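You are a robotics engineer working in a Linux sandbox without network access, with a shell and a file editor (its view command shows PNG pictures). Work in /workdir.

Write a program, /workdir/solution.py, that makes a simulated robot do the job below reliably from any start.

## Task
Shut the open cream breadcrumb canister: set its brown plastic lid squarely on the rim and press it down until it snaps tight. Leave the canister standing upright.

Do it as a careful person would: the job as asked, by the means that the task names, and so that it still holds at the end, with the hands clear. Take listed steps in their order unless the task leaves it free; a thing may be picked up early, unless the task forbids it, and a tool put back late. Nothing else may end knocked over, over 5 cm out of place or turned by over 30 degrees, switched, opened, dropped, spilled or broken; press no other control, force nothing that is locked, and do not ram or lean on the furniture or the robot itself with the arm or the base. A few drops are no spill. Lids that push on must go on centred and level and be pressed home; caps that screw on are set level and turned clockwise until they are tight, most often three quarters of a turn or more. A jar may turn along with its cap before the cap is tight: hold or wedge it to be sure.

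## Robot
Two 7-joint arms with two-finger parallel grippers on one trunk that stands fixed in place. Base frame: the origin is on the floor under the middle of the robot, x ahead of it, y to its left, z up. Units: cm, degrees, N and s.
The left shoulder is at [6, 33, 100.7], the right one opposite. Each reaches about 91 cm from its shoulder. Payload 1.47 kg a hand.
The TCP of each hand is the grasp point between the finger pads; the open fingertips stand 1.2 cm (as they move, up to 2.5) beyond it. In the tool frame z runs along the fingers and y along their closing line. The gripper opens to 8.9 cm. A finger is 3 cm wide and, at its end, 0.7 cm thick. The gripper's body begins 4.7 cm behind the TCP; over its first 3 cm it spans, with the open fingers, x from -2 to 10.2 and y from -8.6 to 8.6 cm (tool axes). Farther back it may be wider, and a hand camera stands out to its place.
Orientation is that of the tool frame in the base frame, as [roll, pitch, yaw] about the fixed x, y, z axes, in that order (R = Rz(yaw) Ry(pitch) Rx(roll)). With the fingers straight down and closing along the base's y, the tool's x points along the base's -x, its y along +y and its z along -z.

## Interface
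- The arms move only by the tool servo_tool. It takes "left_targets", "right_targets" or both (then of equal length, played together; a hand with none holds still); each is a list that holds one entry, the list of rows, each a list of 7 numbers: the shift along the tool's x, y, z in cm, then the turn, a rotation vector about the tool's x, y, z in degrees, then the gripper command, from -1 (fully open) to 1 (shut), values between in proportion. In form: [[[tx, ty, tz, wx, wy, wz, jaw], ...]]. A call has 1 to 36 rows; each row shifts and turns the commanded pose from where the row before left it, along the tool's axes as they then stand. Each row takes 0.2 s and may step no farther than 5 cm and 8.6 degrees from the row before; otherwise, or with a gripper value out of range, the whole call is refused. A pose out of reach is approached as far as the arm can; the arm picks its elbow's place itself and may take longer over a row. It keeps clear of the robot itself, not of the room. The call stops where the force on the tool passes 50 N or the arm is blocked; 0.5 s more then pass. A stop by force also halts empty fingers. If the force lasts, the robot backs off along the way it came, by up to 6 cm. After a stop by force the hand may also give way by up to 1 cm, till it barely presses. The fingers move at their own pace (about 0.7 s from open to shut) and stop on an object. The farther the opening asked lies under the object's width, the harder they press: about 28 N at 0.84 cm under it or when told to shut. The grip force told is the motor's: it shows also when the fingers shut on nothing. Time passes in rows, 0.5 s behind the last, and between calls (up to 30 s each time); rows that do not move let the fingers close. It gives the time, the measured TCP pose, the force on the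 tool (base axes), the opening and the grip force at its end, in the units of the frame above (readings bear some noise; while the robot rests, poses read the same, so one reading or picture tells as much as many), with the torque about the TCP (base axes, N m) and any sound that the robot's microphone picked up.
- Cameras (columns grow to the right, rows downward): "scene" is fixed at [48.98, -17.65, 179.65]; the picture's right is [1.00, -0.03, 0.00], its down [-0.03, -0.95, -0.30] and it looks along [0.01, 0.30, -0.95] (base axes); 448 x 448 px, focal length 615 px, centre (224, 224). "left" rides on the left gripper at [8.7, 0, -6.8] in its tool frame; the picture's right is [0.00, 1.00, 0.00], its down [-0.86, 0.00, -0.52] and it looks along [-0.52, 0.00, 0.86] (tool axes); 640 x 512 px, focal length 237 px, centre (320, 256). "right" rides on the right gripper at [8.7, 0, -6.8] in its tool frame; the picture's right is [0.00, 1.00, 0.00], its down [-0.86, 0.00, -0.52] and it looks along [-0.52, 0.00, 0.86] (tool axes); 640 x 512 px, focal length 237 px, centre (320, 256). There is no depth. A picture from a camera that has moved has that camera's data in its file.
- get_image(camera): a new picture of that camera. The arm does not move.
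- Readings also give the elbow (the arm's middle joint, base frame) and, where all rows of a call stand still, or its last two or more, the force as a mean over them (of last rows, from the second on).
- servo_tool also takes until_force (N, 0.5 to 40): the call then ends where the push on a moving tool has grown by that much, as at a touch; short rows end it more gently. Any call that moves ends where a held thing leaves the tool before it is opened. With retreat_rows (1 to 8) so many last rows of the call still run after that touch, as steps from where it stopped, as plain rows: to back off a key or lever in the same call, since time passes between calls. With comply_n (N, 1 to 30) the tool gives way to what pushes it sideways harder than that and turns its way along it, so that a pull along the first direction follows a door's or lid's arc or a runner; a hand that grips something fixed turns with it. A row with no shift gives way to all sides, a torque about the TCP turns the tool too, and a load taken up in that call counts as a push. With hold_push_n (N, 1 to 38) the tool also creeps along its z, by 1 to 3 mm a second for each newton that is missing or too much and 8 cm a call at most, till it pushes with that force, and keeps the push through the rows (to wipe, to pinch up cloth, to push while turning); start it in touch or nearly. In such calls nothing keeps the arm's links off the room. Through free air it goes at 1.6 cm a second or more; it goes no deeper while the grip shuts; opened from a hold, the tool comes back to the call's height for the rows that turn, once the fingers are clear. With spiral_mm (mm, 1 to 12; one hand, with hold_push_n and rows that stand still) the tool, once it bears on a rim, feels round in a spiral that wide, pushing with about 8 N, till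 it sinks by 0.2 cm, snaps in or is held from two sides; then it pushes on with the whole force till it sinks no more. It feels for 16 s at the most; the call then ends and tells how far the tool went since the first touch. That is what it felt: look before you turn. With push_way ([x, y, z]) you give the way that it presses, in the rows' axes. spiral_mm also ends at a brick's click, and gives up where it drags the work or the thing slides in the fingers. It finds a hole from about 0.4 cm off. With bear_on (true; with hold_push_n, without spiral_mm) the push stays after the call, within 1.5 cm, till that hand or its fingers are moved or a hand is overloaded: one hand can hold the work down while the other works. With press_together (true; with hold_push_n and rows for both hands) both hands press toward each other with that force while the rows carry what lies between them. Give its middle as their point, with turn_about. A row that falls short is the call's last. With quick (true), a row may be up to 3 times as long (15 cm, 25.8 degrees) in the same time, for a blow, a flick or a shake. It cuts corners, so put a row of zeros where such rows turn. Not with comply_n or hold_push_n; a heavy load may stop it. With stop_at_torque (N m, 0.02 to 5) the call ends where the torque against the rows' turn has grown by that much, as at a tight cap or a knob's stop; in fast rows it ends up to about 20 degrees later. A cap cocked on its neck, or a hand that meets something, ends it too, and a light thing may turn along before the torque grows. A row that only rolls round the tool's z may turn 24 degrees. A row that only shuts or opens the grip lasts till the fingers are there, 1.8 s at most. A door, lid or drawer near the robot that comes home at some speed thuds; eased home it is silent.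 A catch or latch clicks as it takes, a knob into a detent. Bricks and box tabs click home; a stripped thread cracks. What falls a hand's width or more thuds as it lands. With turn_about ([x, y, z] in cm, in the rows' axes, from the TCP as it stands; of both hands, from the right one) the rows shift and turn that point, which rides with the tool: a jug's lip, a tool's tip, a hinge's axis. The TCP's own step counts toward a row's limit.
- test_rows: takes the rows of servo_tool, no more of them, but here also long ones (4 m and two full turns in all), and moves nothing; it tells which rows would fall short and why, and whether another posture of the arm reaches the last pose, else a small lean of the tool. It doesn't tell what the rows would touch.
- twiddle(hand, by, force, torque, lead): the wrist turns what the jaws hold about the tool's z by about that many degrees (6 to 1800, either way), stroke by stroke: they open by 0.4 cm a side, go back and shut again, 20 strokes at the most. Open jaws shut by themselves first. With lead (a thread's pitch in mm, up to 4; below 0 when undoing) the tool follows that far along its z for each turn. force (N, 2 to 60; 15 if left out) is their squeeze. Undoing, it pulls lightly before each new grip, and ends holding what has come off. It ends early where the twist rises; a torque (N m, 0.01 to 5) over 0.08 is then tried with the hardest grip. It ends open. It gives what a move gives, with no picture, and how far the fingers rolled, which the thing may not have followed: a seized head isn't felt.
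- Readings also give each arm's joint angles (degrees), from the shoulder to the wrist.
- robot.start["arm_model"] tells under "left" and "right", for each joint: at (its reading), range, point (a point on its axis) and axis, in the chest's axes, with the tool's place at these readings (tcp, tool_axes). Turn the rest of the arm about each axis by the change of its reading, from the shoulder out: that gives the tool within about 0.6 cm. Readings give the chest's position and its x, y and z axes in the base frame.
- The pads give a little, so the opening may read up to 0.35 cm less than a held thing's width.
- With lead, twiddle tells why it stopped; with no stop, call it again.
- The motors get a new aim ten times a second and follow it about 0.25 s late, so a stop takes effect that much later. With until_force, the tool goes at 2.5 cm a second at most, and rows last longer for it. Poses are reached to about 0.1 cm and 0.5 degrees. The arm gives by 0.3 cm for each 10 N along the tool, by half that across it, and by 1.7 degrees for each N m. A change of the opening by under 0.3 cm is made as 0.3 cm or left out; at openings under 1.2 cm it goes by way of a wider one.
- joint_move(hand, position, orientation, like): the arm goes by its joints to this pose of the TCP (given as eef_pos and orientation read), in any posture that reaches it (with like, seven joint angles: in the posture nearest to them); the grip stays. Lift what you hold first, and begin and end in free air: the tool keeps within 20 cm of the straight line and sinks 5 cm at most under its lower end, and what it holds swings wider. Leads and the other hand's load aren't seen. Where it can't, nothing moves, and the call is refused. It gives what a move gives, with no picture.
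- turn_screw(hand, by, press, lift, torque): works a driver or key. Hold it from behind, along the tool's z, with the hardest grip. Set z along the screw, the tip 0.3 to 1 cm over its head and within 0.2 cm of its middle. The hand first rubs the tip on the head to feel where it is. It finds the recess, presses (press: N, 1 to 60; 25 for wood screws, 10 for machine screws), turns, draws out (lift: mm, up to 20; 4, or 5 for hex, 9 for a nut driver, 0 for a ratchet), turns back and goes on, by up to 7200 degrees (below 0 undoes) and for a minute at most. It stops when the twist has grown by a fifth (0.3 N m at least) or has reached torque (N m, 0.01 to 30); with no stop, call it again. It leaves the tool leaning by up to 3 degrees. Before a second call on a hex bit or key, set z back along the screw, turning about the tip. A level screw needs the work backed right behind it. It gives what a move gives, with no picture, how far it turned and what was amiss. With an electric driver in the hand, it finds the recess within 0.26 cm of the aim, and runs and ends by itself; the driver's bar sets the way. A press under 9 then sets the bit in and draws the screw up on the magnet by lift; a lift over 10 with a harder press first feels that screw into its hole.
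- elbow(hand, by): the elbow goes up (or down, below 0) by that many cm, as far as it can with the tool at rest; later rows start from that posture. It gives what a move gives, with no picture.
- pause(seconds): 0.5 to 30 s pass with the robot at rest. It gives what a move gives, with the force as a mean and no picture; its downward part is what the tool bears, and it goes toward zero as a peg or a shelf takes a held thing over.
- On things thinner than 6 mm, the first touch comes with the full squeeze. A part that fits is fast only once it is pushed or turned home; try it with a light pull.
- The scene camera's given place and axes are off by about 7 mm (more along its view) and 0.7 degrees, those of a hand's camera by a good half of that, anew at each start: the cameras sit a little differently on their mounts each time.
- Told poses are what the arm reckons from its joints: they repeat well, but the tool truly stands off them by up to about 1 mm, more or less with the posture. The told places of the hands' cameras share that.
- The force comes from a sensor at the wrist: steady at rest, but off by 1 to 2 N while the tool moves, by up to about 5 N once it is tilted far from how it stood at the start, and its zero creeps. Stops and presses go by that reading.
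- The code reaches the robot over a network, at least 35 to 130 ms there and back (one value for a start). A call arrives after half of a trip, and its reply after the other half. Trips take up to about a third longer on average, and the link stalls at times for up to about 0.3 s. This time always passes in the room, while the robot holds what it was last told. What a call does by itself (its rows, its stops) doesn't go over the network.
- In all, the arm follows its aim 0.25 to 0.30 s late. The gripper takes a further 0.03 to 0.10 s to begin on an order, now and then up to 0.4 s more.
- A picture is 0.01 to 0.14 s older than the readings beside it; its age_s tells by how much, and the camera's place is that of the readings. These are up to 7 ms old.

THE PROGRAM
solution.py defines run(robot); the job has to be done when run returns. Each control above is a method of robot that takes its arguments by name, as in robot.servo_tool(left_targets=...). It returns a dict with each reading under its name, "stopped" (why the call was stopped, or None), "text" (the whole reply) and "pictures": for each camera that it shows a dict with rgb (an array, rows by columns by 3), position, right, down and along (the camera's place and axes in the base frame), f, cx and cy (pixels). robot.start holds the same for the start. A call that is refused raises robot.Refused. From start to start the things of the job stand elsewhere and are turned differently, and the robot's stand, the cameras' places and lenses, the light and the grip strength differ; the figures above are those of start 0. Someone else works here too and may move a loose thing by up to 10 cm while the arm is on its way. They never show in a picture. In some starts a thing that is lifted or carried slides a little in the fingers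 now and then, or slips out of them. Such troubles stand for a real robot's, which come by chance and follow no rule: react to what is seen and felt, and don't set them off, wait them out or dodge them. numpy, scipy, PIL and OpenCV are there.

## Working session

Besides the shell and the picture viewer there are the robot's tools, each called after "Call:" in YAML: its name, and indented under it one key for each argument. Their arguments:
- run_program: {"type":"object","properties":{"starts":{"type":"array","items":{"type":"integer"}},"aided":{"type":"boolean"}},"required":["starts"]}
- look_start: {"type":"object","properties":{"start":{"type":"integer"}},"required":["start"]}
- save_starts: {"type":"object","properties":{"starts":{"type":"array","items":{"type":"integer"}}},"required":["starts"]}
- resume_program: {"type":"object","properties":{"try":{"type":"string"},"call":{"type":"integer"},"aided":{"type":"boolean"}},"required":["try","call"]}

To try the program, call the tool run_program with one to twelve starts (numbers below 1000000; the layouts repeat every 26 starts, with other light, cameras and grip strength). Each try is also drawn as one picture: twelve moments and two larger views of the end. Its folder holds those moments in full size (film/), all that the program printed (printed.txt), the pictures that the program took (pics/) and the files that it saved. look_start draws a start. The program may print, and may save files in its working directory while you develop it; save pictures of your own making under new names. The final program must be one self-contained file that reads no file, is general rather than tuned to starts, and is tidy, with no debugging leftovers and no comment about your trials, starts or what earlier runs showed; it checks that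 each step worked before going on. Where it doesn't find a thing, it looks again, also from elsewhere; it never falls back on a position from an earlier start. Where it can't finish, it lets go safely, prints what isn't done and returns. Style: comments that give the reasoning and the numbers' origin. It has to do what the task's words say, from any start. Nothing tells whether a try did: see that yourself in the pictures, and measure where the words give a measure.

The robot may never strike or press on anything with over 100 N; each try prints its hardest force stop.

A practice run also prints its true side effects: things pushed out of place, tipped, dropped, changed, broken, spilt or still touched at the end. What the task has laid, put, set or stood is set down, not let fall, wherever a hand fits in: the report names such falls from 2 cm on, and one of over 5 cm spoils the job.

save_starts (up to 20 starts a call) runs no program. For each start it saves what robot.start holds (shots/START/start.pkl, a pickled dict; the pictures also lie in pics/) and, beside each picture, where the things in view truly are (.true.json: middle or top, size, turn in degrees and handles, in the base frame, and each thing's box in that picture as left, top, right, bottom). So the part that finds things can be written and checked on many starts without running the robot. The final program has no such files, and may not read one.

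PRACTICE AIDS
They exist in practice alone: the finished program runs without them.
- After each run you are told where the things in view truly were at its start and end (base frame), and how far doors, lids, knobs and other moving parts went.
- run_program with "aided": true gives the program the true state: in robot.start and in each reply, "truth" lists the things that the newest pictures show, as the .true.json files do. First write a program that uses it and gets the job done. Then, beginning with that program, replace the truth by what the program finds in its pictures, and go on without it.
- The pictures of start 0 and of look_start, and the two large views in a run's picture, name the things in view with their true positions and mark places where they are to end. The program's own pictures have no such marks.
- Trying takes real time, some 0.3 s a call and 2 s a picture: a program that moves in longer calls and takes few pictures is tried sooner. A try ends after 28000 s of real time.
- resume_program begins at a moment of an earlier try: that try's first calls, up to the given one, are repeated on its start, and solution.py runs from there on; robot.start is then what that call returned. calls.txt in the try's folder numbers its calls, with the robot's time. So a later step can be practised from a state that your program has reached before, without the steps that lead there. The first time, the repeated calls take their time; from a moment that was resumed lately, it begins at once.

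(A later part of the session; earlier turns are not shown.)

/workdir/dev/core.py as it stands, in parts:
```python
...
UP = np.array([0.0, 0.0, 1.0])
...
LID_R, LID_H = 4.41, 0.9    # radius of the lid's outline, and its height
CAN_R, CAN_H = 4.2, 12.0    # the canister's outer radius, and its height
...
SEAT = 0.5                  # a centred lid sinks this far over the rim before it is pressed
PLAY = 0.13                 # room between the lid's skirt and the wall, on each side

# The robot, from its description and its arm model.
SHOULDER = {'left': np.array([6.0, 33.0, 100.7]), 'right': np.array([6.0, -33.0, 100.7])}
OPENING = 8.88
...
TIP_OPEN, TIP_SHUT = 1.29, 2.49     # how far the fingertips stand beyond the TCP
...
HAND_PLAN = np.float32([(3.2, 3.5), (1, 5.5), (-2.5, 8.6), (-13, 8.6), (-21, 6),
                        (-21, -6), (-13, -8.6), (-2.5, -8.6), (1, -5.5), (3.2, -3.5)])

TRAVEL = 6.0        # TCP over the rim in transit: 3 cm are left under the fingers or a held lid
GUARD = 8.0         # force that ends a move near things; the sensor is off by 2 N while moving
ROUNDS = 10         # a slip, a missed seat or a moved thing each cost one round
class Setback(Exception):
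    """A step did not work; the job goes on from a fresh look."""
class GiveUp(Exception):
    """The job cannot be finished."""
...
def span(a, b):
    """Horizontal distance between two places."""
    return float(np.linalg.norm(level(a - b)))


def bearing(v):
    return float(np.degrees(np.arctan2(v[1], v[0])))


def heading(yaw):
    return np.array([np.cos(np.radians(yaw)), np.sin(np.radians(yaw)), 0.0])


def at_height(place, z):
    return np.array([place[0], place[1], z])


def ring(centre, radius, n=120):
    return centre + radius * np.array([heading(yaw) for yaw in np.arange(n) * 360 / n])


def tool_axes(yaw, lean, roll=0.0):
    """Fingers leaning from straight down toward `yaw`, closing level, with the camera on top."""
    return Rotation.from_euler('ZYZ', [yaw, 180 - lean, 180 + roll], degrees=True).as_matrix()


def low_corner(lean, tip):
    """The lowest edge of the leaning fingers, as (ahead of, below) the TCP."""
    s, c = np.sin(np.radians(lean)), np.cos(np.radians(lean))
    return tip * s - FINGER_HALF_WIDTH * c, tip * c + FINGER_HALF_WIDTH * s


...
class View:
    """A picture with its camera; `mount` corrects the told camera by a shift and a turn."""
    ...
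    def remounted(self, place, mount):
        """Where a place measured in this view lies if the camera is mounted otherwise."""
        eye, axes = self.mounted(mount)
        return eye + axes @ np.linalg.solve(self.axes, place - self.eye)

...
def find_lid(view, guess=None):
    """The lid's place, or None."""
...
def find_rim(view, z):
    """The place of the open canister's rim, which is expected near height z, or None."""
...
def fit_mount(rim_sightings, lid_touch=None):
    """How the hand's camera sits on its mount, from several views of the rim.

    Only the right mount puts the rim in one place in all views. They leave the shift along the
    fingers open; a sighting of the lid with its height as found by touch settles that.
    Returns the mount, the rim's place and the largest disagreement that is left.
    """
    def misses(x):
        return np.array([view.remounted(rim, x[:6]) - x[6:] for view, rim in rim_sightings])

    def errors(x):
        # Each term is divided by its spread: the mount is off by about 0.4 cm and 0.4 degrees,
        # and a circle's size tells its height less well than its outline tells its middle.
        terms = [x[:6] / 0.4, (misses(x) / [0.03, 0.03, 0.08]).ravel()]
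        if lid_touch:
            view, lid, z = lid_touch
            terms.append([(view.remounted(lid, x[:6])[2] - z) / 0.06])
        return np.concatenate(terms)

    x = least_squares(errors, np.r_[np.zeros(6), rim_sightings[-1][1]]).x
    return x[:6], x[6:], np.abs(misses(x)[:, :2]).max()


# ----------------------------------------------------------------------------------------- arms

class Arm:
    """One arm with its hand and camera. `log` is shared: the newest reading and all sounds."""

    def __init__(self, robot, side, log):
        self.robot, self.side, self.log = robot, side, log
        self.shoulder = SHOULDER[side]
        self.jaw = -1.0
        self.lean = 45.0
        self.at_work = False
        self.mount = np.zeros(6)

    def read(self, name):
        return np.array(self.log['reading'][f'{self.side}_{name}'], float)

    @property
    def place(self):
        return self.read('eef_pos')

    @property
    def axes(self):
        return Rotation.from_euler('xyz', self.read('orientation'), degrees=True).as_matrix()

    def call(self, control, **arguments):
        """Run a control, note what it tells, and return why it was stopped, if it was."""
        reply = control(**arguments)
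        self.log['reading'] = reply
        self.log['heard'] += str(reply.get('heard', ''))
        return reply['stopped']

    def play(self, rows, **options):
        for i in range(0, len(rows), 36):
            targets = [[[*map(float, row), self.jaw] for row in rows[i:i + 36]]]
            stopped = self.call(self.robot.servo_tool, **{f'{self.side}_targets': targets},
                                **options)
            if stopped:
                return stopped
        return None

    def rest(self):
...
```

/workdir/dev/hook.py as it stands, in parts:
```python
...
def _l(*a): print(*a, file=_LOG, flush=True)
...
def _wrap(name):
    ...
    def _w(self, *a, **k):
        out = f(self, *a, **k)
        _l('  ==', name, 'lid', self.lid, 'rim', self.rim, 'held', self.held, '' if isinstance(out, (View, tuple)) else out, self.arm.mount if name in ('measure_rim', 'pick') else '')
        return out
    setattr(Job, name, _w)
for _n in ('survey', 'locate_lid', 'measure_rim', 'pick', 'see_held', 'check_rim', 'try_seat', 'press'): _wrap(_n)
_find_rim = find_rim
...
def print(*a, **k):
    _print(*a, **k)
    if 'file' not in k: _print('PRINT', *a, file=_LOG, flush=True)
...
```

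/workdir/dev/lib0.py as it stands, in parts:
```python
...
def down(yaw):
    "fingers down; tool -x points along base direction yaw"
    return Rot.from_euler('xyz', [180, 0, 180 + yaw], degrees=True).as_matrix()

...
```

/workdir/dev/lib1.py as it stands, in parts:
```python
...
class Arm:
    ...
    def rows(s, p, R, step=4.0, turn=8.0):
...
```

```bash
cd /workdir; cut -c1-230 runs/012_start6/log.txt
```

```text
     rim seen [ 63.64  10.57 102.34]
  == survey lid [ 48.52 -10.62  90.71] rim [ 63.64  10.57 102.34] held None None 
1 choose_arm servo r n9  [ 35.01 -40.   123.67] [180.    0.1 144.8] F [ 0.1 -0.1  0.1] w 8.88 q [40, -32, -30, 94, -17, 113, -138] t 4.2  
2 choose_arm joint l   [ 56.2   13.49 115.34] [179.9 -44.8 -21.3] F [-1.4 -0.9  2. ] w 8.88 q [21, -18, 0, 125, 1, 28, 0] t 7.8  
3 measure_rim/search/hover servo l n3  [ 61.79  11.3  110.43] [-180.   -45.   -21.3] F [-1.2 -0.8  2.2] w 8.88 q [21, -5, 1, 120, 0, 19, 0] t 8.9  
5 measure_rim/search IMG left true lid [ 48.8 -10.6  90.9   0. ] rim [ 63.7  10.5 102.    0. ]
     rim seen [ 64.03  10.5  102.48]
6 measure_rim servo l n3  [ 56.54  13.39 115.46] [-180.   -45.2  -20.8] F [-1.4 -0.7  2.1] w 8.88 q [20, -17, 1, 124, 0, 28, 0] t 11.7  
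8 measure_rim IMG left true lid [ 48.8 -10.6  90.9   0. ] rim [ 63.7  10.5 102.    0. ]
     rim seen [ 64.06  10.55 102.54]
9 measure_rim servo l n6  [ 62.18  11.19 110.56] [-150.   -35.3  -66.4] F [-1.4 -0.8  2.2] w 8.88 q [25, -4, -4, 119, 0, 20, -35] t 15.2  
11 measure_rim IMG left true lid [ 48.8 -10.6  90.9   0. ] rim [ 63.7  10.5 102.    0. ]
     rim seen [ 63.87  10.21 102.42]
12 measure_rim servo l n12  [ 62.15  11.22 110.51] [150.1 -35.7  23.6] F [-1.5 -0.8  1.9] w 8.88 q [20, -4, 1, 120, 0, 19, 35] t 19.6  
14 measure_rim IMG left true lid [ 48.8 -10.6  90.9   0. ] rim [ 63.7  10.5 102.    0. ]
     rim seen [ 64.04  10.84 102.4 ]
15 measure_rim servo l n8  [ 55.13   3.18 107.  ] [179.6 -44.9 -30.8] F [-1.1 -0.6  2.3] w 8.88 q [29, -7, 2, 129, 1, 14, 0] t 23.1  
17 measure_rim IMG left true lid [ 48.8 -10.6  90.9   0. ] rim [ 63.7  10.5 102.    0. ]
     rim seen [ 63.98  10.52 102.46]
18 measure_rim servo l n4  [ 63.13  10.89 107.01] [179.7 -45.  -21. ] F [-1.1 -0.8  1.9] w 8.88 q [24, 0, -2, 121, 1, 14, -1] t 25.8  
20 measure_rim IMG left true lid [ 48.8 -10.6  90.9   0. ] rim [ 63.7  10.5 102.    0. ]
     rim seen [ 64.01  10.51 102.49]
  == measure_rim lid [ 48.52 -10.62  90.71] rim [ 63.75  10.57 101.97] held None None [ 0.05  0.33  0.45 -0.19  0.06  0.26]
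21 locate_lid/search/hover servo l n1  [ 63.1   10.87 107.93] [179.8 -45.  -21. ] F [-1.4 -0.7  1.8] w 8.88 q [24, -1, -2, 120, 0, 16, 0] t 28.0  
22 locate_lid/search/hover servo l n9  [ 47.16  -9.09 109.92] [-179.4  -45.   -46.3] F [-0.7 -0.8  2.5] w 8.88 q [35, -6, 10, 123, 2, 18, -2] t 30.4  
24 locate_lid/search IMG left true lid [ 48.8 -10.6  90.9   0. ] rim [ 63.7  10.5 102.    0. ]
     rim seen None
  == locate_lid lid [ 48.85 -10.61  90.84] rim [ 63.75  10.57 101.97] held None None 
25 pick servo l n1  [ 46.06  -7.73 108.04] [179.9 -44.8 -45.3] F [-1.2 -1.1  2.3] w 8.88 q [36, -9, 10, 128, 4, 15, -3] t 32.8  
26 pick servo l n5 {'until_f': 8.0} [46.04 -7.72 93.94] [179.6 -45.2 -45.2] F [-1.2 -1.1  2.3] w 8.88 q [43, 6, 1, 139, -4, -10, 4] t 39.0  
28 pick/see_lid IMG left true lid [ 48.8 -10.6  90.9   0. ] rim [ 63.7  10.5 102.    0. ]
29 pick servo l n30 {'until_f': 2} [46.03 -7.8  91.94] [-180.   -44.8  -45.5] F [-1.2 -1.1  2.7] w 8.88 q [47, 8, -2, 139, -2, -12, 2] t 45.0 stopped in row 21 (left hand): the force on the tool changed 
30 pick servo l n1  [46.23 -7.98 92.02] [-179.4  -45.   -45.9] F [-1.2 -0.9  2.3] w 8.88 q [50, 9, -4, 139, -1, -13, 1] t 45.8  
31 pick servo l n1  [46.31 -7.92 92.18] [179.7 -45.2 -45.2] F [-1.  -0.8  2.3] w 8.88 q [45, 9, -1, 139, -4, -13, 3] t 46.7  
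32 pick servo l n1  [46.25 -8.06 92.04] [-180.   -44.8  -45.4] F [-0.8 -0.5  2.2] w 8.88 q [48, 9, -3, 138, -2, -12, 2] t 47.5  
33 pick servo l n9 {'until_f': 8.0} [47.93 -9.82 92.12] [179.9 -45.  -45.8] F [-0.8 -1.1  2.6] w 8.88 q [44, 12, 1, 133, -3, -11, 3] t 50.7  
34 pick servo l n1 {'until_f': 8.0} [48.07 -9.76 92.1 ] [179.8 -45.  -45.2] F [-1.3 -1.1  2.2] w 8.88 q [46, 13, -1, 133, -2, -11, 2] t 51.5  
36 pick/see_lid IMG left true lid [ 48.8 -10.6  90.9   0. ] rim [ 63.7  10.5 102.    0. ]
37 pick servo l n1  [48.18 -9.79 92.12] [180.  -45.1 -45.3] F [-1.9 -1.4  4.5] w 8.65 q [46, 13, -1, 133, -2, -11, 2] t 54.5  
39 pick/see_held/see_lid IMG left true lid [ 49.  -10.6  90.9   0. ] rim [ 63.7  10.5 102.    0. ]
  == see_held lid [ 48.95 -10.56  90.85] rim [ 63.69  10.59 102.04] held [-0.13 -0.01  1.67]  
  == pick lid [ 48.95 -10.56  90.85] rim [ 63.69  10.59 102.04] held [-0.13 -0.01  1.67] None [ 0.06  0.38  0.37 -0.19  0.03  0.28]
40 place_lid servo l n15  [ 48.07  -9.79 106.55] [179.9 -45.1 -45.2] F [-1.2 -1.2  2.5] w 8.65 q [42, -2, 3, 124, 0, 13, 0] t 59.4  
41 place_lid/check_rim servo l n10  [ 54.94   3.4  106.49] [-179.9  -45.1  -31.6] F [-1.2 -0.7  2.2] w 8.47 q [34, -8, -3, 130, -1, 12, 0] t 62.1  
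43 place_lid/check_rim/see_held/see_lid IMG left true lid [ 56.1   2.6 105.1   1. ] rim [ 63.7  10.5 102.    0. ]
  == see_held lid [ 56.16   2.61 104.94] rim [ 63.69  10.59 102.04] held [-0.07 -0.01  2.12]  
     rim seen [ 63.7   10.61 102.02]
  == check_rim lid [ 56.16   2.61 104.94] rim [ 63.69  10.59 102.04] held [-0.07 -0.01  2.12] None 
44 place_lid/try_seat servo l n8  [ 62.31  11.17 106.25] [-179.8  -45.2  -21.1] F [-1.5 -0.6  1.9] w 8.47 q [29, -2, -8, 124, -1, 12, 1] t 65.8  
45 place_lid/try_seat servo l n5 {'until_f': 8.0} [ 62.26  11.06 104.9 ] [179.9 -44.9 -21.3] F [-1.2 -1.1  1.8] w 8.47 q [29, 0, -7, 125, 0, 11, 0] t 67.7  
47 place_lid/try_seat/see_held/see_lid IMG left true lid [ 63.6  10.6 103.5   1. ] rim [ 63.7  10.5 102.    0. ]
  == see_held lid [ 63.64  10.56 103.34] rim [ 63.69  10.59 102.04] held [-0.06 -0.03  2.14]  
48 place_lid/try_seat servo l n1 {'until_f': 8.0} [ 62.26  11.07 104.89] [179.8 -44.9 -21.1] F [-1.2 -1.   1.9] w 8.47 q [29, 0, -7, 125, 0, 10, 0] t 69.7  
50 place_lid/try_seat/see_held/see_lid IMG left true lid [ 63.6  10.6 103.5   1. ] rim [ 63.7  10.5 102.    0. ]
  == see_held lid [ 63.64  10.56 103.34] rim [ 63.69  10.59 102.04] held [-0.06 -0.03  2.14]  
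51 place_lid/try_seat servo l n1 {'until_f': 8.0} [ 62.38  11.1  104.99] [179.9 -44.9 -21.1] F [-1.  -0.7  2. ] w 8.47 q [29, 0, -7, 125, 0, 11, 0] t 71.8  
53 place_lid/try_seat/see_held/see_lid IMG left true lid [ 63.7  10.6 103.6   1. ] rim [ 63.7  10.5 102.    0. ]
  == see_held lid [ 63.73  10.6  103.41] rim [ 63.69  10.59 102.04] held [-0.08 -0.03  2.13]  
54 place_lid/try_seat servo l n28 {'until_f': 2} [ 62.37  11.08 103.98] [-179.8  -45.3  -21.4] F [-1.1 -0.7  2.5] w 8.47 q [28, 0, -7, 126, 0, 8, 0] t 79.0 stopped in row 27 (left hand): the force on the tool changed 
  == try_seat lid [ 63.73  10.6  103.41] rim [ 63.69  10.59 102.04] held [-0.08 -0.03  2.13] 0.5170547313464198 
55 place_lid/let_go servo l n1  [ 62.36  11.08 103.97] [-179.8  -45.3  -21.4] F [-1.2 -0.7  2.1] w 8.88 q [28, 0, -7, 126, 0, 8, 0] t 79.9  
56 place_lid/let_go servo l n10 {'until_f': 8.0} [ 59.6   12.24 103.95] [-179.8  -45.3  -21.4] F [-1.2 -0.9  1.9] w 8.88 q [28, -5, -7, 132, -3, 8, 2] t 82.5  
57 place_lid/let_go servo l n3  [ 59.61  12.23 108.06] [-179.8  -45.3  -21.4] F [-1.3 -0.9  1.8] w 8.88 q [28, -8, -7, 128, -3, 15, 2] t 83.7  
58 locate_lid/search/hover servo l n2  [ 61.91  11.29 110.04] [-179.6  -44.5  -21.5] F [-1.1 -1.   1.9] w 8.88 q [28, -4, -7, 120, -2, 20, 1] t 84.7  
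60 locate_lid/search IMG left true lid [ 63.7  10.6 102.4   0. ] rim [ 63.7  10.5 102.    0. ]
     rim seen None
  == locate_lid lid [ 63.74  10.62 102.4 ] rim [ 63.69  10.59 102.04] held None None 
61 press servo l n1  [ 61.89  11.3  110.02] [-179.6  -44.6  -21.5] F [-1.2 -0.8  1.9] w 0.0 q [28, -4, -7, 120, -2, 20, 1] t 87.6  
62 press servo l n2 {'until_f': 8.0} [ 63.05  10.83 106.21] [179.8 -44.8 -21.1] F [-1.3 -1.   2. ] w 0.0 q [28, 0, -7, 122, 0, 13, 0] t 89.8  
63 press servo l n18 {'until_f': 2} [ 63.1   10.82 105.18] [-179.8  -45.2  -21.4] F [-1.4 -0.8  3.1] w 0.0 q [28, 1, -7, 123, 0, 11, 0] t 93.1 stopped in row 14 (left hand): the force on the tool changed 
64 press servo l n6 {'hold_pu': 25} [ 63.13  10.78 105.02] [-179.8  -46.9  -21.4] F [-7.5  0.7 23.3] w 0.0 q [28, 1, -6, 124, 0, 8, 0] t 94.9  snap
65 press servo l n3  [ 63.18  10.82 105.9 ] [179.8 -45.2 -21.2] F [-1.3 -0.9  1.6] w 0.0 q [27, 0, -6, 122, 1, 12, -1] t 96.2  
66 press servo l n2  [ 63.14  10.82 108.11] [179.8 -45.3 -21.2] F [-1.1 -1.1  1.9] w 0.0 q [27, -1, -6, 120, 0, 15, 0] t 97.2  
67 press servo l n1  [ 63.14  10.81 108.12] [179.8 -45.3 -21.2] F [-1.2 -1.   2. ] w 8.88 q [27, -1, -6, 120, 0, 15, 0] t 98.6  
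  == press lid [ 63.74  10.62 102.4 ] rim [ 63.69  10.59 102.04] held None None 
68 locate_lid/search/hover servo l n1  [ 61.89  11.31 110.02] [-179.6  -44.9  -21.1] F [-1.3 -0.9  1.7] w 8.88 q [27, -4, -6, 121, -3, 19, 2] t 99.5  
70 locate_lid/search IMG left true lid [ 63.7  10.5 102.3   0. ] rim [ 63.7  10.5 102.    0. ]
     rim seen None
  == locate_lid lid [ 63.77  10.58 102.27] rim [ 63.69  10.59 102.04] held None None 
PRINT Done: the lid is snapped tight on the upright canister.
```

View /workdir/runs/012_start6/film.png

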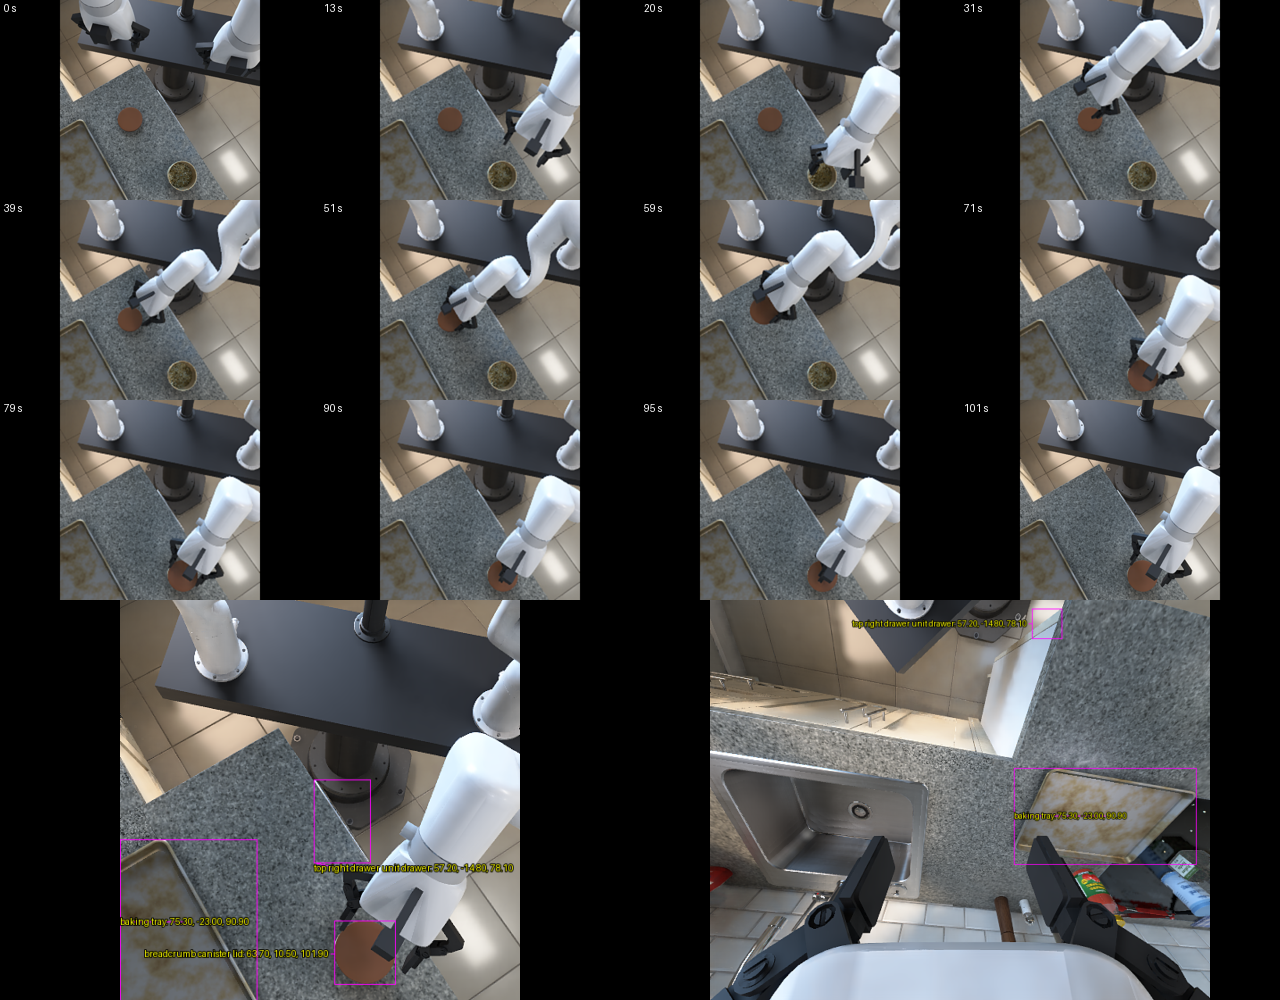

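```bash
cd /workdir; python3 - <<'EOF'
s=open('dev/core.py').read()
head=s[:s.index('# ----------------------------------------------------------------------------------------- arms')]
head=head.replace('''PLAY = 0.13                 # room between the lid's skirt and the wall, on each side
''','')
head=head.replace('''TRAVEL = 6.0 ''','''# How far from its shoulder an arm works over the rim, by the hand's lean from straight down. At 45
# degrees the camera is right above a held lid, so that lean is taken wherever it reaches.
REACH = {45.0: 84.0, 57.0: 88.5}
HELD_WIDTH = 8.15   # the jaws read about 8.65 cm on the lid; below this they have lost it

TRAVEL = 6.0 ''')
tail = r'''# ----------------------------------------------------------------------------------------- arms

class Senses:
    """The robot's newest readings and the sounds heard so far, shared by both arms."""

    def __init__(self, reading):
        self.reading = reading
        self.heard = ''


class Arm:
    """One arm with its hand and camera."""

    def __init__(self, robot, side, senses):
        self.robot, self.side, self.senses = robot, side, senses
        self.shoulder = SHOULDER[side]
        self.jaw = -1.0
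        self.lean = min(REACH)
        self.leaning = False        # it starts with its fingers straight down
        self.mount = np.zeros(6)

    def read(self, name):
        return np.array(self.senses.reading[f'{self.side}_{name}'], float)

    @property
    def place(self):
        return self.read('eef_pos')

    @property
    def axes(self):
        return Rotation.from_euler('xyz', self.read('orientation'), degrees=True).as_matrix()

    def call(self, control, **arguments):
        """Run a control, note what it tells, and return why it was stopped, if it was."""
        try:
            reply = control(**arguments)
        except self.robot.Refused as refusal:
            raise Setback(f'a move was refused ({refusal})') from None
        self.senses.reading = reply
        self.senses.heard += str(reply.get('heard', ''))
        return reply['stopped']

    def play(self, rows, **options):
        for i in range(0, len(rows), 36):
            options[f'{self.side}_targets'] = [[[*map(float, row), self.jaw]
                                                for row in rows[i:i + 36]]]
            stopped = self.call(self.robot.servo_tool, **options)
            if stopped:
                return stopped
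        return None

    def look(self):
        # The arm still creeps by half a millimetre when a move returns.
        self.call(self.robot.pause, seconds=0.5)
        return View(self.robot.get_image(camera=self.side)['pictures'][self.side], self.mount)

    def load(self):
        """The downward force that the resting hand bears, with the sensor's offset in it."""
        self.call(self.robot.pause, seconds=1.0)
        return -self.read('wrist_force')[2]

    def set_opening(self, width):
        self.jaw = 1 - 2 * width / OPENING
        self.play([np.zeros(6)])

    def outward(self, place):
        """The yaw that keeps the whole arm in one upright plane through its shoulder."""
        return bearing(place - self.shoulder)

    def head_for(self, place, axes, step, **options):
        """Go straight toward a pose. Rows count from the measured pose, so errors don't add up."""
        start = self.axes
        turn = Rotation.from_matrix(start.T @ axes).as_rotvec(degrees=True)
        shift = place - self.place
        n = int(max(np.linalg.norm(shift) / step, np.linalg.norm(turn) / 6)) + 1
        frames = [start @ Rotation.from_rotvec(turn * k / n, degrees=True).as_matrix()
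                  for k in range(n)]
        return self.play([np.r_[frame.T @ shift, turn] / n for frame in frames], **options)

    def go(self, place, axes=None, step=3.0, within=0.4, guarded=False):
        """Go to a pose, by default leaning outward, and make sure that the hand got there."""
        axes = tool_axes(self.outward(place), self.lean) if axes is None else axes
        options = {'until_force': GUARD} if guarded else {}
        for _ in range(4):
            stopped = self.head_for(place, axes, step, **options)
            if stopped:
                raise Setback(f'a move was stopped ({stopped})')
            miss = np.linalg.norm(self.place - place)
            skew = np.degrees(Rotation.from_matrix(self.axes.T @ axes).magnitude())
            if miss < within and skew < 1:
                return
        if miss > within + 0.2 or skew > 2:
            raise Setback(f'the {self.side} hand stays {miss:.1f} cm short of a pose')

    def touch_down(self, z, axes, step):
        """Sink toward height z until something is touched; tells whether it was."""
        return bool(self.head_for(at_height(self.place, z), axes, step, until_force=2))

    def rise(self, z):
        """Straight up to at least height z; after a push the first move only takes the load off."""
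        for _ in range(3):
            if self.place[2] < z - 0.5:
                self.head_for(at_height(self.place, z), self.axes, 1.0)

    def swing_to(self, place):
        """Reach a leaning pose by the joints, elbow up, where straight moves are followed best."""
        def angle(a, b, facing):
            return np.degrees(np.arccos(np.clip((a * a + b * b - facing ** 2) / (2 * a * b), -1, 1)))

        # From the arm model: the wrist lies 24.67 cm behind the TCP and 7.6 cm off its axis; upper
        # arm and forearm are 29.77 and 35.11 cm long, and cranked by 10.16 and 12.75 degrees.
        s, c = np.sin(np.radians(self.lean)), np.cos(np.radians(self.lean))
        out = span(place, self.shoulder) - 24.67 * s - 7.6 * c
        up = place[2] - self.shoulder[2] + 24.67 * c - 7.6 * s
        upper, fore, chord = 29.77, 35.11, np.hypot(out, up)
        lift = np.degrees(np.arctan2(out, up)) - angle(upper, chord, fore) - 10.16
        bend = 180 - angle(upper, fore, chord) + 10.16 + 12.75
        yaw = self.outward(place)
        joints = np.array([yaw if self.side == 'right' else -yaw, lift, 0, bend, 0,
                           180 - self.lean - lift - bend, 0])
        angles = Rotation.from_matrix(tool_axes(yaw, self.lean)).as_euler('xyz', degrees=True)
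        stopped = self.call(self.robot.joint_move, hand=self.side, position=place.tolist(),
                            orientation=angles.tolist(), like=joints.tolist())
        self.leaning = True
        if stopped:
            raise Setback(f'a move was stopped ({stopped})')

    def park(self):
        """High in front of its own shoulder: clear of the counter, the other arm and the view."""
        sign = np.sign(self.shoulder[1])
        place = self.shoulder + [29, 7 * sign, 23]
        if self.leaning:
            self.rise(place[2] - 8)
            self.swing_to(place)
        else:
            self.head_for(place, tool_axes(180 + 35 * sign, 0), 3.0)


# ------------------------------------------------------------------------------------------ job

class Job:
    def __init__(self, robot):
        self.robot = robot
        self.senses = Senses(robot.start)
        self.arms = [Arm(robot, side, self.senses) for side in SHOULDER]
        self.arm = None             # the arm that does the job
        self.lid = self.rim = None  # where they were last seen
        self.lid_home = None        # where the lid last lay on the counter
        self.rim_sightings = []     # the views that fix the working hand's camera
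        self.held = None            # the lid's place in the tool's frame while it is held
        self.pressed = False        # whether the lid was pressed since it was last set down

    def on_canister(self, lid):
        return lid[2] > self.rim[2] - 1

    def seated(self, lid):
        """A lid in its seat lies SEAT lower than one that merely rests on the rim."""
        return self.on_canister(lid) and lid[2] < self.rim[2] + LID_H - SEAT / 2

    # Finding the things

    def scene(self):
        return View(self.robot.get_image(camera='scene')['pictures']['scene'])

    def first_views(self):
        """The pictures at hand, then the scene with the arms aside, then each hand from above."""
        for camera in ('scene', 'left', 'right'):
            yield View(self.robot.start['pictures'][camera])
        for arm in self.arms:
            arm.park()
        yield self.scene()
        for arm in self.arms:
            for yaw in (0, -35 * np.sign(arm.shoulder[1])):
                arm.swing_to(arm.shoulder + 52 * heading(yaw) + 23 * UP)
                yield arm.look()
            arm.park()

    def survey(self):
        """Find both things roughly. The lid lies on the counter and so tells the rim's height."""
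        views = []
        for view in self.first_views():
            views.append(view)
            if self.lid is None:
                self.lid = self.lid_home = find_lid(view)
            while views and self.lid is not None:
                self.rim = find_rim(views.pop(0), self.lid[2] - LID_H + CAN_H)
                if self.rim is not None:
                    return
        raise GiveUp('the lid was not found' if self.lid is None else 'the canister was not found')

    def search(self, find, last, name):
        """Look for a thing from over its last place, then from higher up and from all round it."""
        arm = self.arm
        stations = [(last, TRAVEL + 2), (last, TRAVEL + 8)]
        stations += [(place, TRAVEL + 8) for place in ring(last, 16, 5)]
        for place, height in stations:
            # The camera is about 2 cm ahead of the TCP, and the arm reaches less far higher up.
            distance = np.clip(span(place, arm.shoulder) - 2, 38, REACH[arm.lean] - 0.4 * height)
            over = arm.shoulder + distance * heading(arm.outward(place))
            arm.rise(self.rim[2] + TRAVEL)
            arm.go(at_height(over, self.rim[2] + height))
            found = find(arm.look())
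            if found is not None:
                return found
        found = find(self.scene())
        if found is None:
            raise GiveUp(f'the {name} is no longer to be found')
        return found

    def search_rim(self, last):
        return self.search(lambda view: find_rim(view, self.rim[2]), last, 'canister')

    def locate_lid(self):
        """Measure the lid from right above it, and note if the canister is seen to have moved."""
        def find(view):
            rim = find_rim(view, self.rim[2])
            if rim is not None and span(rim, self.rim) > 1.5:
                self.rim = at_height(rim, self.rim[2])
            lid = find_lid(view)
            return lid if lid is not None and -CAN_H - 3 < lid[2] - self.rim[2] < 4 else None

        for _ in range(3):
            last, self.lid = self.lid, self.search(find, self.lid, 'lid')
            if span(last, self.lid) < 4:
                break
        if not self.on_canister(self.lid):
            self.lid_home = self.lid
        elif self.seated(self.lid) or span(self.lid, self.rim) > CAN_R:
            self.rim = at_height(self.lid, self.rim[2])     # the lid shows where the canister is

    # Choosing and readying an arm

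    def wrist_turn(self, arm, lid):
        """The least turn from outward that keeps the hand at the lid clear of the canister."""
        if self.on_canister(lid):
            return 0
        for turn in sorted(range(-60, 61, 5), key=abs):
            x, y, _ = span(self.rim, lid) * heading(bearing(self.rim - lid) - arm.outward(lid) - turn)
            if -cv2.pointPolygonTest(HAND_PLAN, (float(x), float(y)), True) > CAN_R + 0.8:
                return turn
        return None

    def best_arm(self):
        """The arm that reaches both things with the least stretch and turn, and its lean."""
        options = []
        for arm in self.arms:
            stretch = max(span(self.lid, arm.shoulder), span(self.rim, arm.shoulder))
            turn = self.wrist_turn(arm, self.lid)
            leans = [lean for lean in REACH if lean >= arm.lean and stretch < REACH[lean]]
            if turn is not None and leans:
                cost = abs(turn) + 0.2 * stretch + 3 * max(stretch - 76, 0)
                options.append((cost - 25 * (arm is self.arm), arm, min(leans)))
        if not options:
            raise GiveUp('no hand can both take the lid and reach the canister')
        return min(options, key=lambda option: option[0])[1:]

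    def ready_arm(self):
        """Bring the best arm to the canister and measure its camera, unless that is done."""
        arm, lean = self.best_arm()
        if (arm, lean) != (self.arm, arm.lean):
            for other in self.arms:
                if other is not arm:
                    other.park()
            arm.rise(self.rim[2] + 13)
            arm.lean = lean
            arm.swing_to(self.rim - 8 * heading(arm.outward(self.rim)) + 13 * UP)
            self.arm, self.rim_sightings = arm, []
        if not self.rim_sightings:
            self.measure_rim()

    def stand_off(self):
        """The TCP's place from which the rim shows beside a held lid.

        It lies toward the lid's place, so over the counter; 11 cm off, so that the lid hides
        none of the rim; and at most 65 degrees round from behind, or a finger would.
        """
        if span(self.rim, self.arm.shoulder) > REACH[self.arm.lean]:
            raise Setback('the canister stands too far for this hand')
        outward = self.arm.outward(self.rim)
        side = np.clip((bearing(self.rim - self.lid_home) - outward + 180) % 360 - 180, -65, 65)
        return self.rim - heading(outward) - 11 * heading(outward + side) + 4.5 * UP

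    def measure_rim(self):
        """See the rim from five poses: that gives its place and the camera's true mount.

        The last pose is the one in which the lid is to be set on, so that what error is left in
        the camera and the arm is the same for the rim and for the held lid, and cancels.
        """
        arm = self.arm
        self.rim = self.search_rim(self.rim)
        outward = arm.outward(self.rim)
        ahead = heading(outward)
        poses = [(self.rim - 8 * ahead + 13 * UP, None),
                 (self.rim - 2.5 * ahead + 8 * UP, tool_axes(outward, arm.lean, 35)),
                 (self.rim - 2.5 * ahead + 8 * UP, tool_axes(outward, arm.lean, -35)),
                 (self.stand_off(), None),
                 (self.rim - ahead + 4.5 * UP, None)]
        sightings = []
        for place, axes in poses:
            arm.go(place, axes)
            view = arm.look()
            rim = find_rim(view, self.rim[2])
            if rim is None or span(rim, self.rim) > 2:
                raise Setback('the canister is not where it was')
            sightings.append((view, rim))
        mount, disagreement = fit_mount(sightings)
        if disagreement > 0.15:
            raise Setback('the views of the rim disagree')
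        arm.mount, self.rim, self.rim_sightings = mount, view.remounted(rim, mount), sightings

    # Handling the lid

    def see_lid(self, expected, tolerance):
        view = self.arm.look()
        lid = find_lid(view, expected)
        if lid is None or span(lid, expected) > tolerance or abs(lid[2] - expected[2]) > 1.5:
            raise Setback('the lid is not where it should be')
        self.lid = lid
        return view

    def feel_counter(self, view, axes):
        """Touch the counter behind the lid; its height completes the camera's mount."""
        arm = self.arm
        lid_over_tcp = LID_H - low_corner(arm.lean, TIP_OPEN)[1]
        if not arm.touch_down(self.lid[2] - lid_over_tcp - 1.3, axes, 0.12):
            raise Setback('the fingers found no counter behind the lid')
        top = arm.place[2] + lid_over_tcp
        if top > self.lid[2] + 1.3:
            raise Setback('the fingers touched something higher than the counter')
        mount, _ = fit_mount(self.rim_sightings, (view, self.lid, top))
        rim_view, rim = self.rim_sightings[-1]
        self.rim = self.rim + rim_view.remounted(rim, mount) - rim_view.remounted(rim, arm.mount)
        self.lid = self.lid_home = at_height(view.remounted(self.lid, mount), top)
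        arm.mount = mount

    def pick(self):
        """Take the lid by its side.

        The lid is as wide as the open jaws, so they cannot come down over it. They slide in
        from behind, just above its lower edge, until they are nearly at its widest, and squeeze.
        """
        arm = self.arm
        yaw = arm.outward(self.lid) + self.wrist_turn(arm, self.lid)
        axes = tool_axes(yaw, arm.lean)
        corner_ahead, corner_below = low_corner(arm.lean, TIP_OPEN)
        clearance = 0.15            # the tips come 0.06 cm lower as they close on the lid
        # The pads meet the lid's top edge 0.45 cm short of its middle, where it is 8.85 cm wide.
        lead = corner_ahead + (LID_H - clearance) / np.tan(np.radians(arm.lean)) + 0.45

        def grip_place(back=0.0):
            return self.lid - (lead + back) * heading(yaw) + (corner_below + clearance - LID_H) * UP

        arm.go(at_height(grip_place(3), self.rim[2] + TRAVEL), axes)
        arm.go(grip_place(3) + 2 * UP, axes, guarded=True)
        view = self.see_lid(self.lid, 0.8)
        if not self.on_canister(self.lid):
            self.feel_counter(view, axes)
        arm.go(grip_place(2.5), axes, step=0.5, within=0.1)
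        arm.go(grip_place(), axes, step=0.3, within=0.1, guarded=True)
        self.see_lid(self.lid, 0.7)
        # Well under the lid's width for the full squeeze, but not shut: the tips would grow
        # by 1.2 cm into the counter if the lid got away.
        arm.set_opening(7.6)
        if arm.read('width') < 8.45:
            raise Setback('the grip on the lid is too shallow')
        self.held = arm.axes.T @ (self.lid - arm.place)
        self.see_held()

    def see_held(self):
        """Check that the lid is still held, and see where, as it may slide in the fingers."""
        arm = self.arm
        if arm.read('width') < HELD_WIDTH:
            raise Setback('the lid has slipped out of the fingers')
        view = self.see_lid(arm.place + arm.axes @ self.held, 1.5)
        self.held = arm.axes.T @ (self.lid - arm.place)
        return view

    def check_rim(self):
        """With the lid in hand, see whether the canister still stands where it was measured."""
        arm = self.arm
        for _ in range(4):
            if arm.place[2] < self.rim[2] + 4:
                arm.go(at_height(arm.place, self.rim[2] + 4.5), arm.axes, step=1.0)
            arm.go(self.stand_off(), step=1.5)
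            rim = find_rim(self.see_held(), self.rim[2])
            if rim is None:
                rim = self.search_rim(self.stand_off())
            shift = span(rim, self.rim)
            # From the side the rim is measured to about 0.05 cm, from above to half of that.
            if shift > 0.1:
                self.rim = at_height(rim, self.rim[2])
            if shift < 0.5:
                return
        raise Setback('the canister does not stay in one place')

    def try_seat(self, offset):
        """Centre the lid just over the rim and lower it; tells whether it sank into its seat."""
        arm = self.arm
        axes = tool_axes(arm.outward(self.rim), arm.lean)
        gap = 0.4
        over = self.rim + offset + (LID_H + gap) * UP
        arm.go(over - axes @ self.held + 1.2 * UP, axes, step=1.5)
        for _ in range(4):
            arm.go(over - axes @ self.held, axes, step=0.3, within=0.1, guarded=True)
            self.see_held()
            if span(self.lid, over) < 0.04:
                break
        # Slowly, as the stop comes 0.25 s late and the grip is slight.
        touched = arm.touch_down(arm.place[2] - gap - SEAT - 0.5, axes, 0.05)
        return touched and self.seated(arm.place + arm.axes @ self.held)

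    def place_lid(self):
        # The skirt has 0.13 cm of play on each side; six tries 0.2 cm round cover twice that.
        for offset in [np.zeros(3), *ring(np.zeros(3), 0.2, 6)]:
            self.check_rim()
            if self.try_seat(offset):
                self.let_go()
                return
        raise Setback('the lid does not sink into its seat')

    def let_go(self):
        """Open, back out the way the fingers came in, and rise."""
        arm = self.arm
        if self.held is not None:
            self.lid, self.held = arm.place + arm.axes @ self.held, None
        arm.set_opening(OPENING)
        if arm.place[2] < self.rim[2] + 4:
            behind = arm.place - 3 * heading(bearing(arm.axes[:, 2]))
            arm.head_for(behind, arm.axes, 0.3, until_force=GUARD)
        arm.rise(self.rim[2] + TRAVEL)

    def clear_hand(self):
        """After a setback: lay a held lid back where it lay, and lift the open hand clear."""
        arm = self.arm
        if arm is None:
            return
        if self.held is not None and arm.read('width') > HELD_WIDTH:
            turn = self.wrist_turn(arm, self.lid_home) or 0
            axes = tool_axes(arm.outward(self.lid_home) + turn, arm.lean)
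            place = self.lid_home - axes @ self.held
            arm.rise(self.rim[2] + 4.5)
            arm.go(at_height(place, self.rim[2] + 4.5), axes, step=1.5)
            arm.go(place + 1.2 * UP, axes, guarded=True)
            arm.touch_down(place[2] - 1, axes, 0.08)
        self.let_go()

    def press(self):
        """Press the middle of the seated lid with the shut fingertips until it snaps."""
        arm = self.arm
        yaw = arm.outward(self.lid)
        axes = tool_axes(yaw, arm.lean)
        corner_ahead, corner_below = low_corner(arm.lean, TIP_SHUT)
        contact = self.lid - corner_ahead * heading(yaw) + corner_below * UP
        arm.set_opening(0)
        arm.go(contact + UP, axes, guarded=True)
        self.see_lid(self.lid, 0.7)
        if not arm.touch_down(contact[2] - 0.8, axes, 0.1):
            raise Setback('the lid was not under the fingers')
        for force in (25, 35):      # push fits take 30 N at most, and the sensor may be 5 N off
            arm.play([np.zeros(6)] * 6, hold_push_n=force, push_way=(arm.axes.T @ -UP).tolist())
            if 'snap' in self.senses.heard:
                break
        self.pressed = True
        arm.rise(self.rim[2] + TRAVEL)
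        arm.set_opening(OPENING)

    def canister_hangs_on(self, free_load):
        """A light pull on the gripped lid: if it is fast, the hand bears the canister's weight."""
        arm = self.arm
        start, axes = arm.place, arm.axes
        arm.go(start + 0.8 * UP, axes, step=0.1)
        if arm.load() - free_load < 0.8:
            return False
        arm.touch_down(start[2] - 0.1, axes, 0.05)
        return True

    def one_round(self):
        """Take the job on from whatever state it is in; tells whether it is done."""
        self.ready_arm()
        self.locate_lid()
        if self.seated(self.lid) and not self.pressed:
            self.press()
            self.locate_lid()
        if self.seated(self.lid) and self.pressed and 'snap' in self.senses.heard:
            return True
        if self.best_arm() != (self.arm, self.arm.lean):
            return False
        free_load = self.arm.load()
        self.pick()
        if self.pressed and self.seated(self.lid) and self.canister_hangs_on(free_load):
            self.let_go()
            return True
        self.pressed, self.senses.heard = False, ''
        self.place_lid()
        return False

    def do(self):
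        self.survey()
        troubled = False
        for _ in range(ROUNDS):
            try:
                if troubled:
                    self.clear_hand()
                troubled = False
                if self.one_round():
                    return
            except Setback as setback:
                print(f'Starting over, as {setback}.')
                troubled = True
        raise GiveUp(f'the lid was not snapped tight in {ROUNDS} rounds')


def run(robot):
    job = Job(robot)
    try:
        job.do()
        print('Done: the lid is snapped tight and the canister stands upright.')
    except (GiveUp, Setback) as reason:
        print(f'Not done: the canister is not shut, as {reason}.')
    try:
        job.clear_hand()
        if job.arm is not None:
            job.arm.park()
    except Setback as reason:
        print(f'The hand could not be drawn back, as {reason}.')
'''
head=head.replace('''    Returns the mount, the rim's place and the largest disagreement that is left.''','''    Returns the mount and the largest disagreement that is left between the views.''').replace("return x[:6], x[6:], np.abs","return x[:6], np.abs")
open('dev/core.py','w').write(head+tail)
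h=open('dev/hook.py').read()
h=h.replace("""_l('  ==', name,""","""if name == 'try_seat': _l('  ## off', (self.arm.place + self.arm.axes @ self.held - self.rim))
        _l('  ==', name,""").replace("'try_seat', 'press')","'try_seat', 'press', 'canister_hangs_on')")
open('dev/hook.py','w').write(h)
EOF
cat dev/core.py dev/hook.py > solution.py; python3 -c "import ast;ast.parse(open('solution.py').read())"
```

```text
(no output)
```

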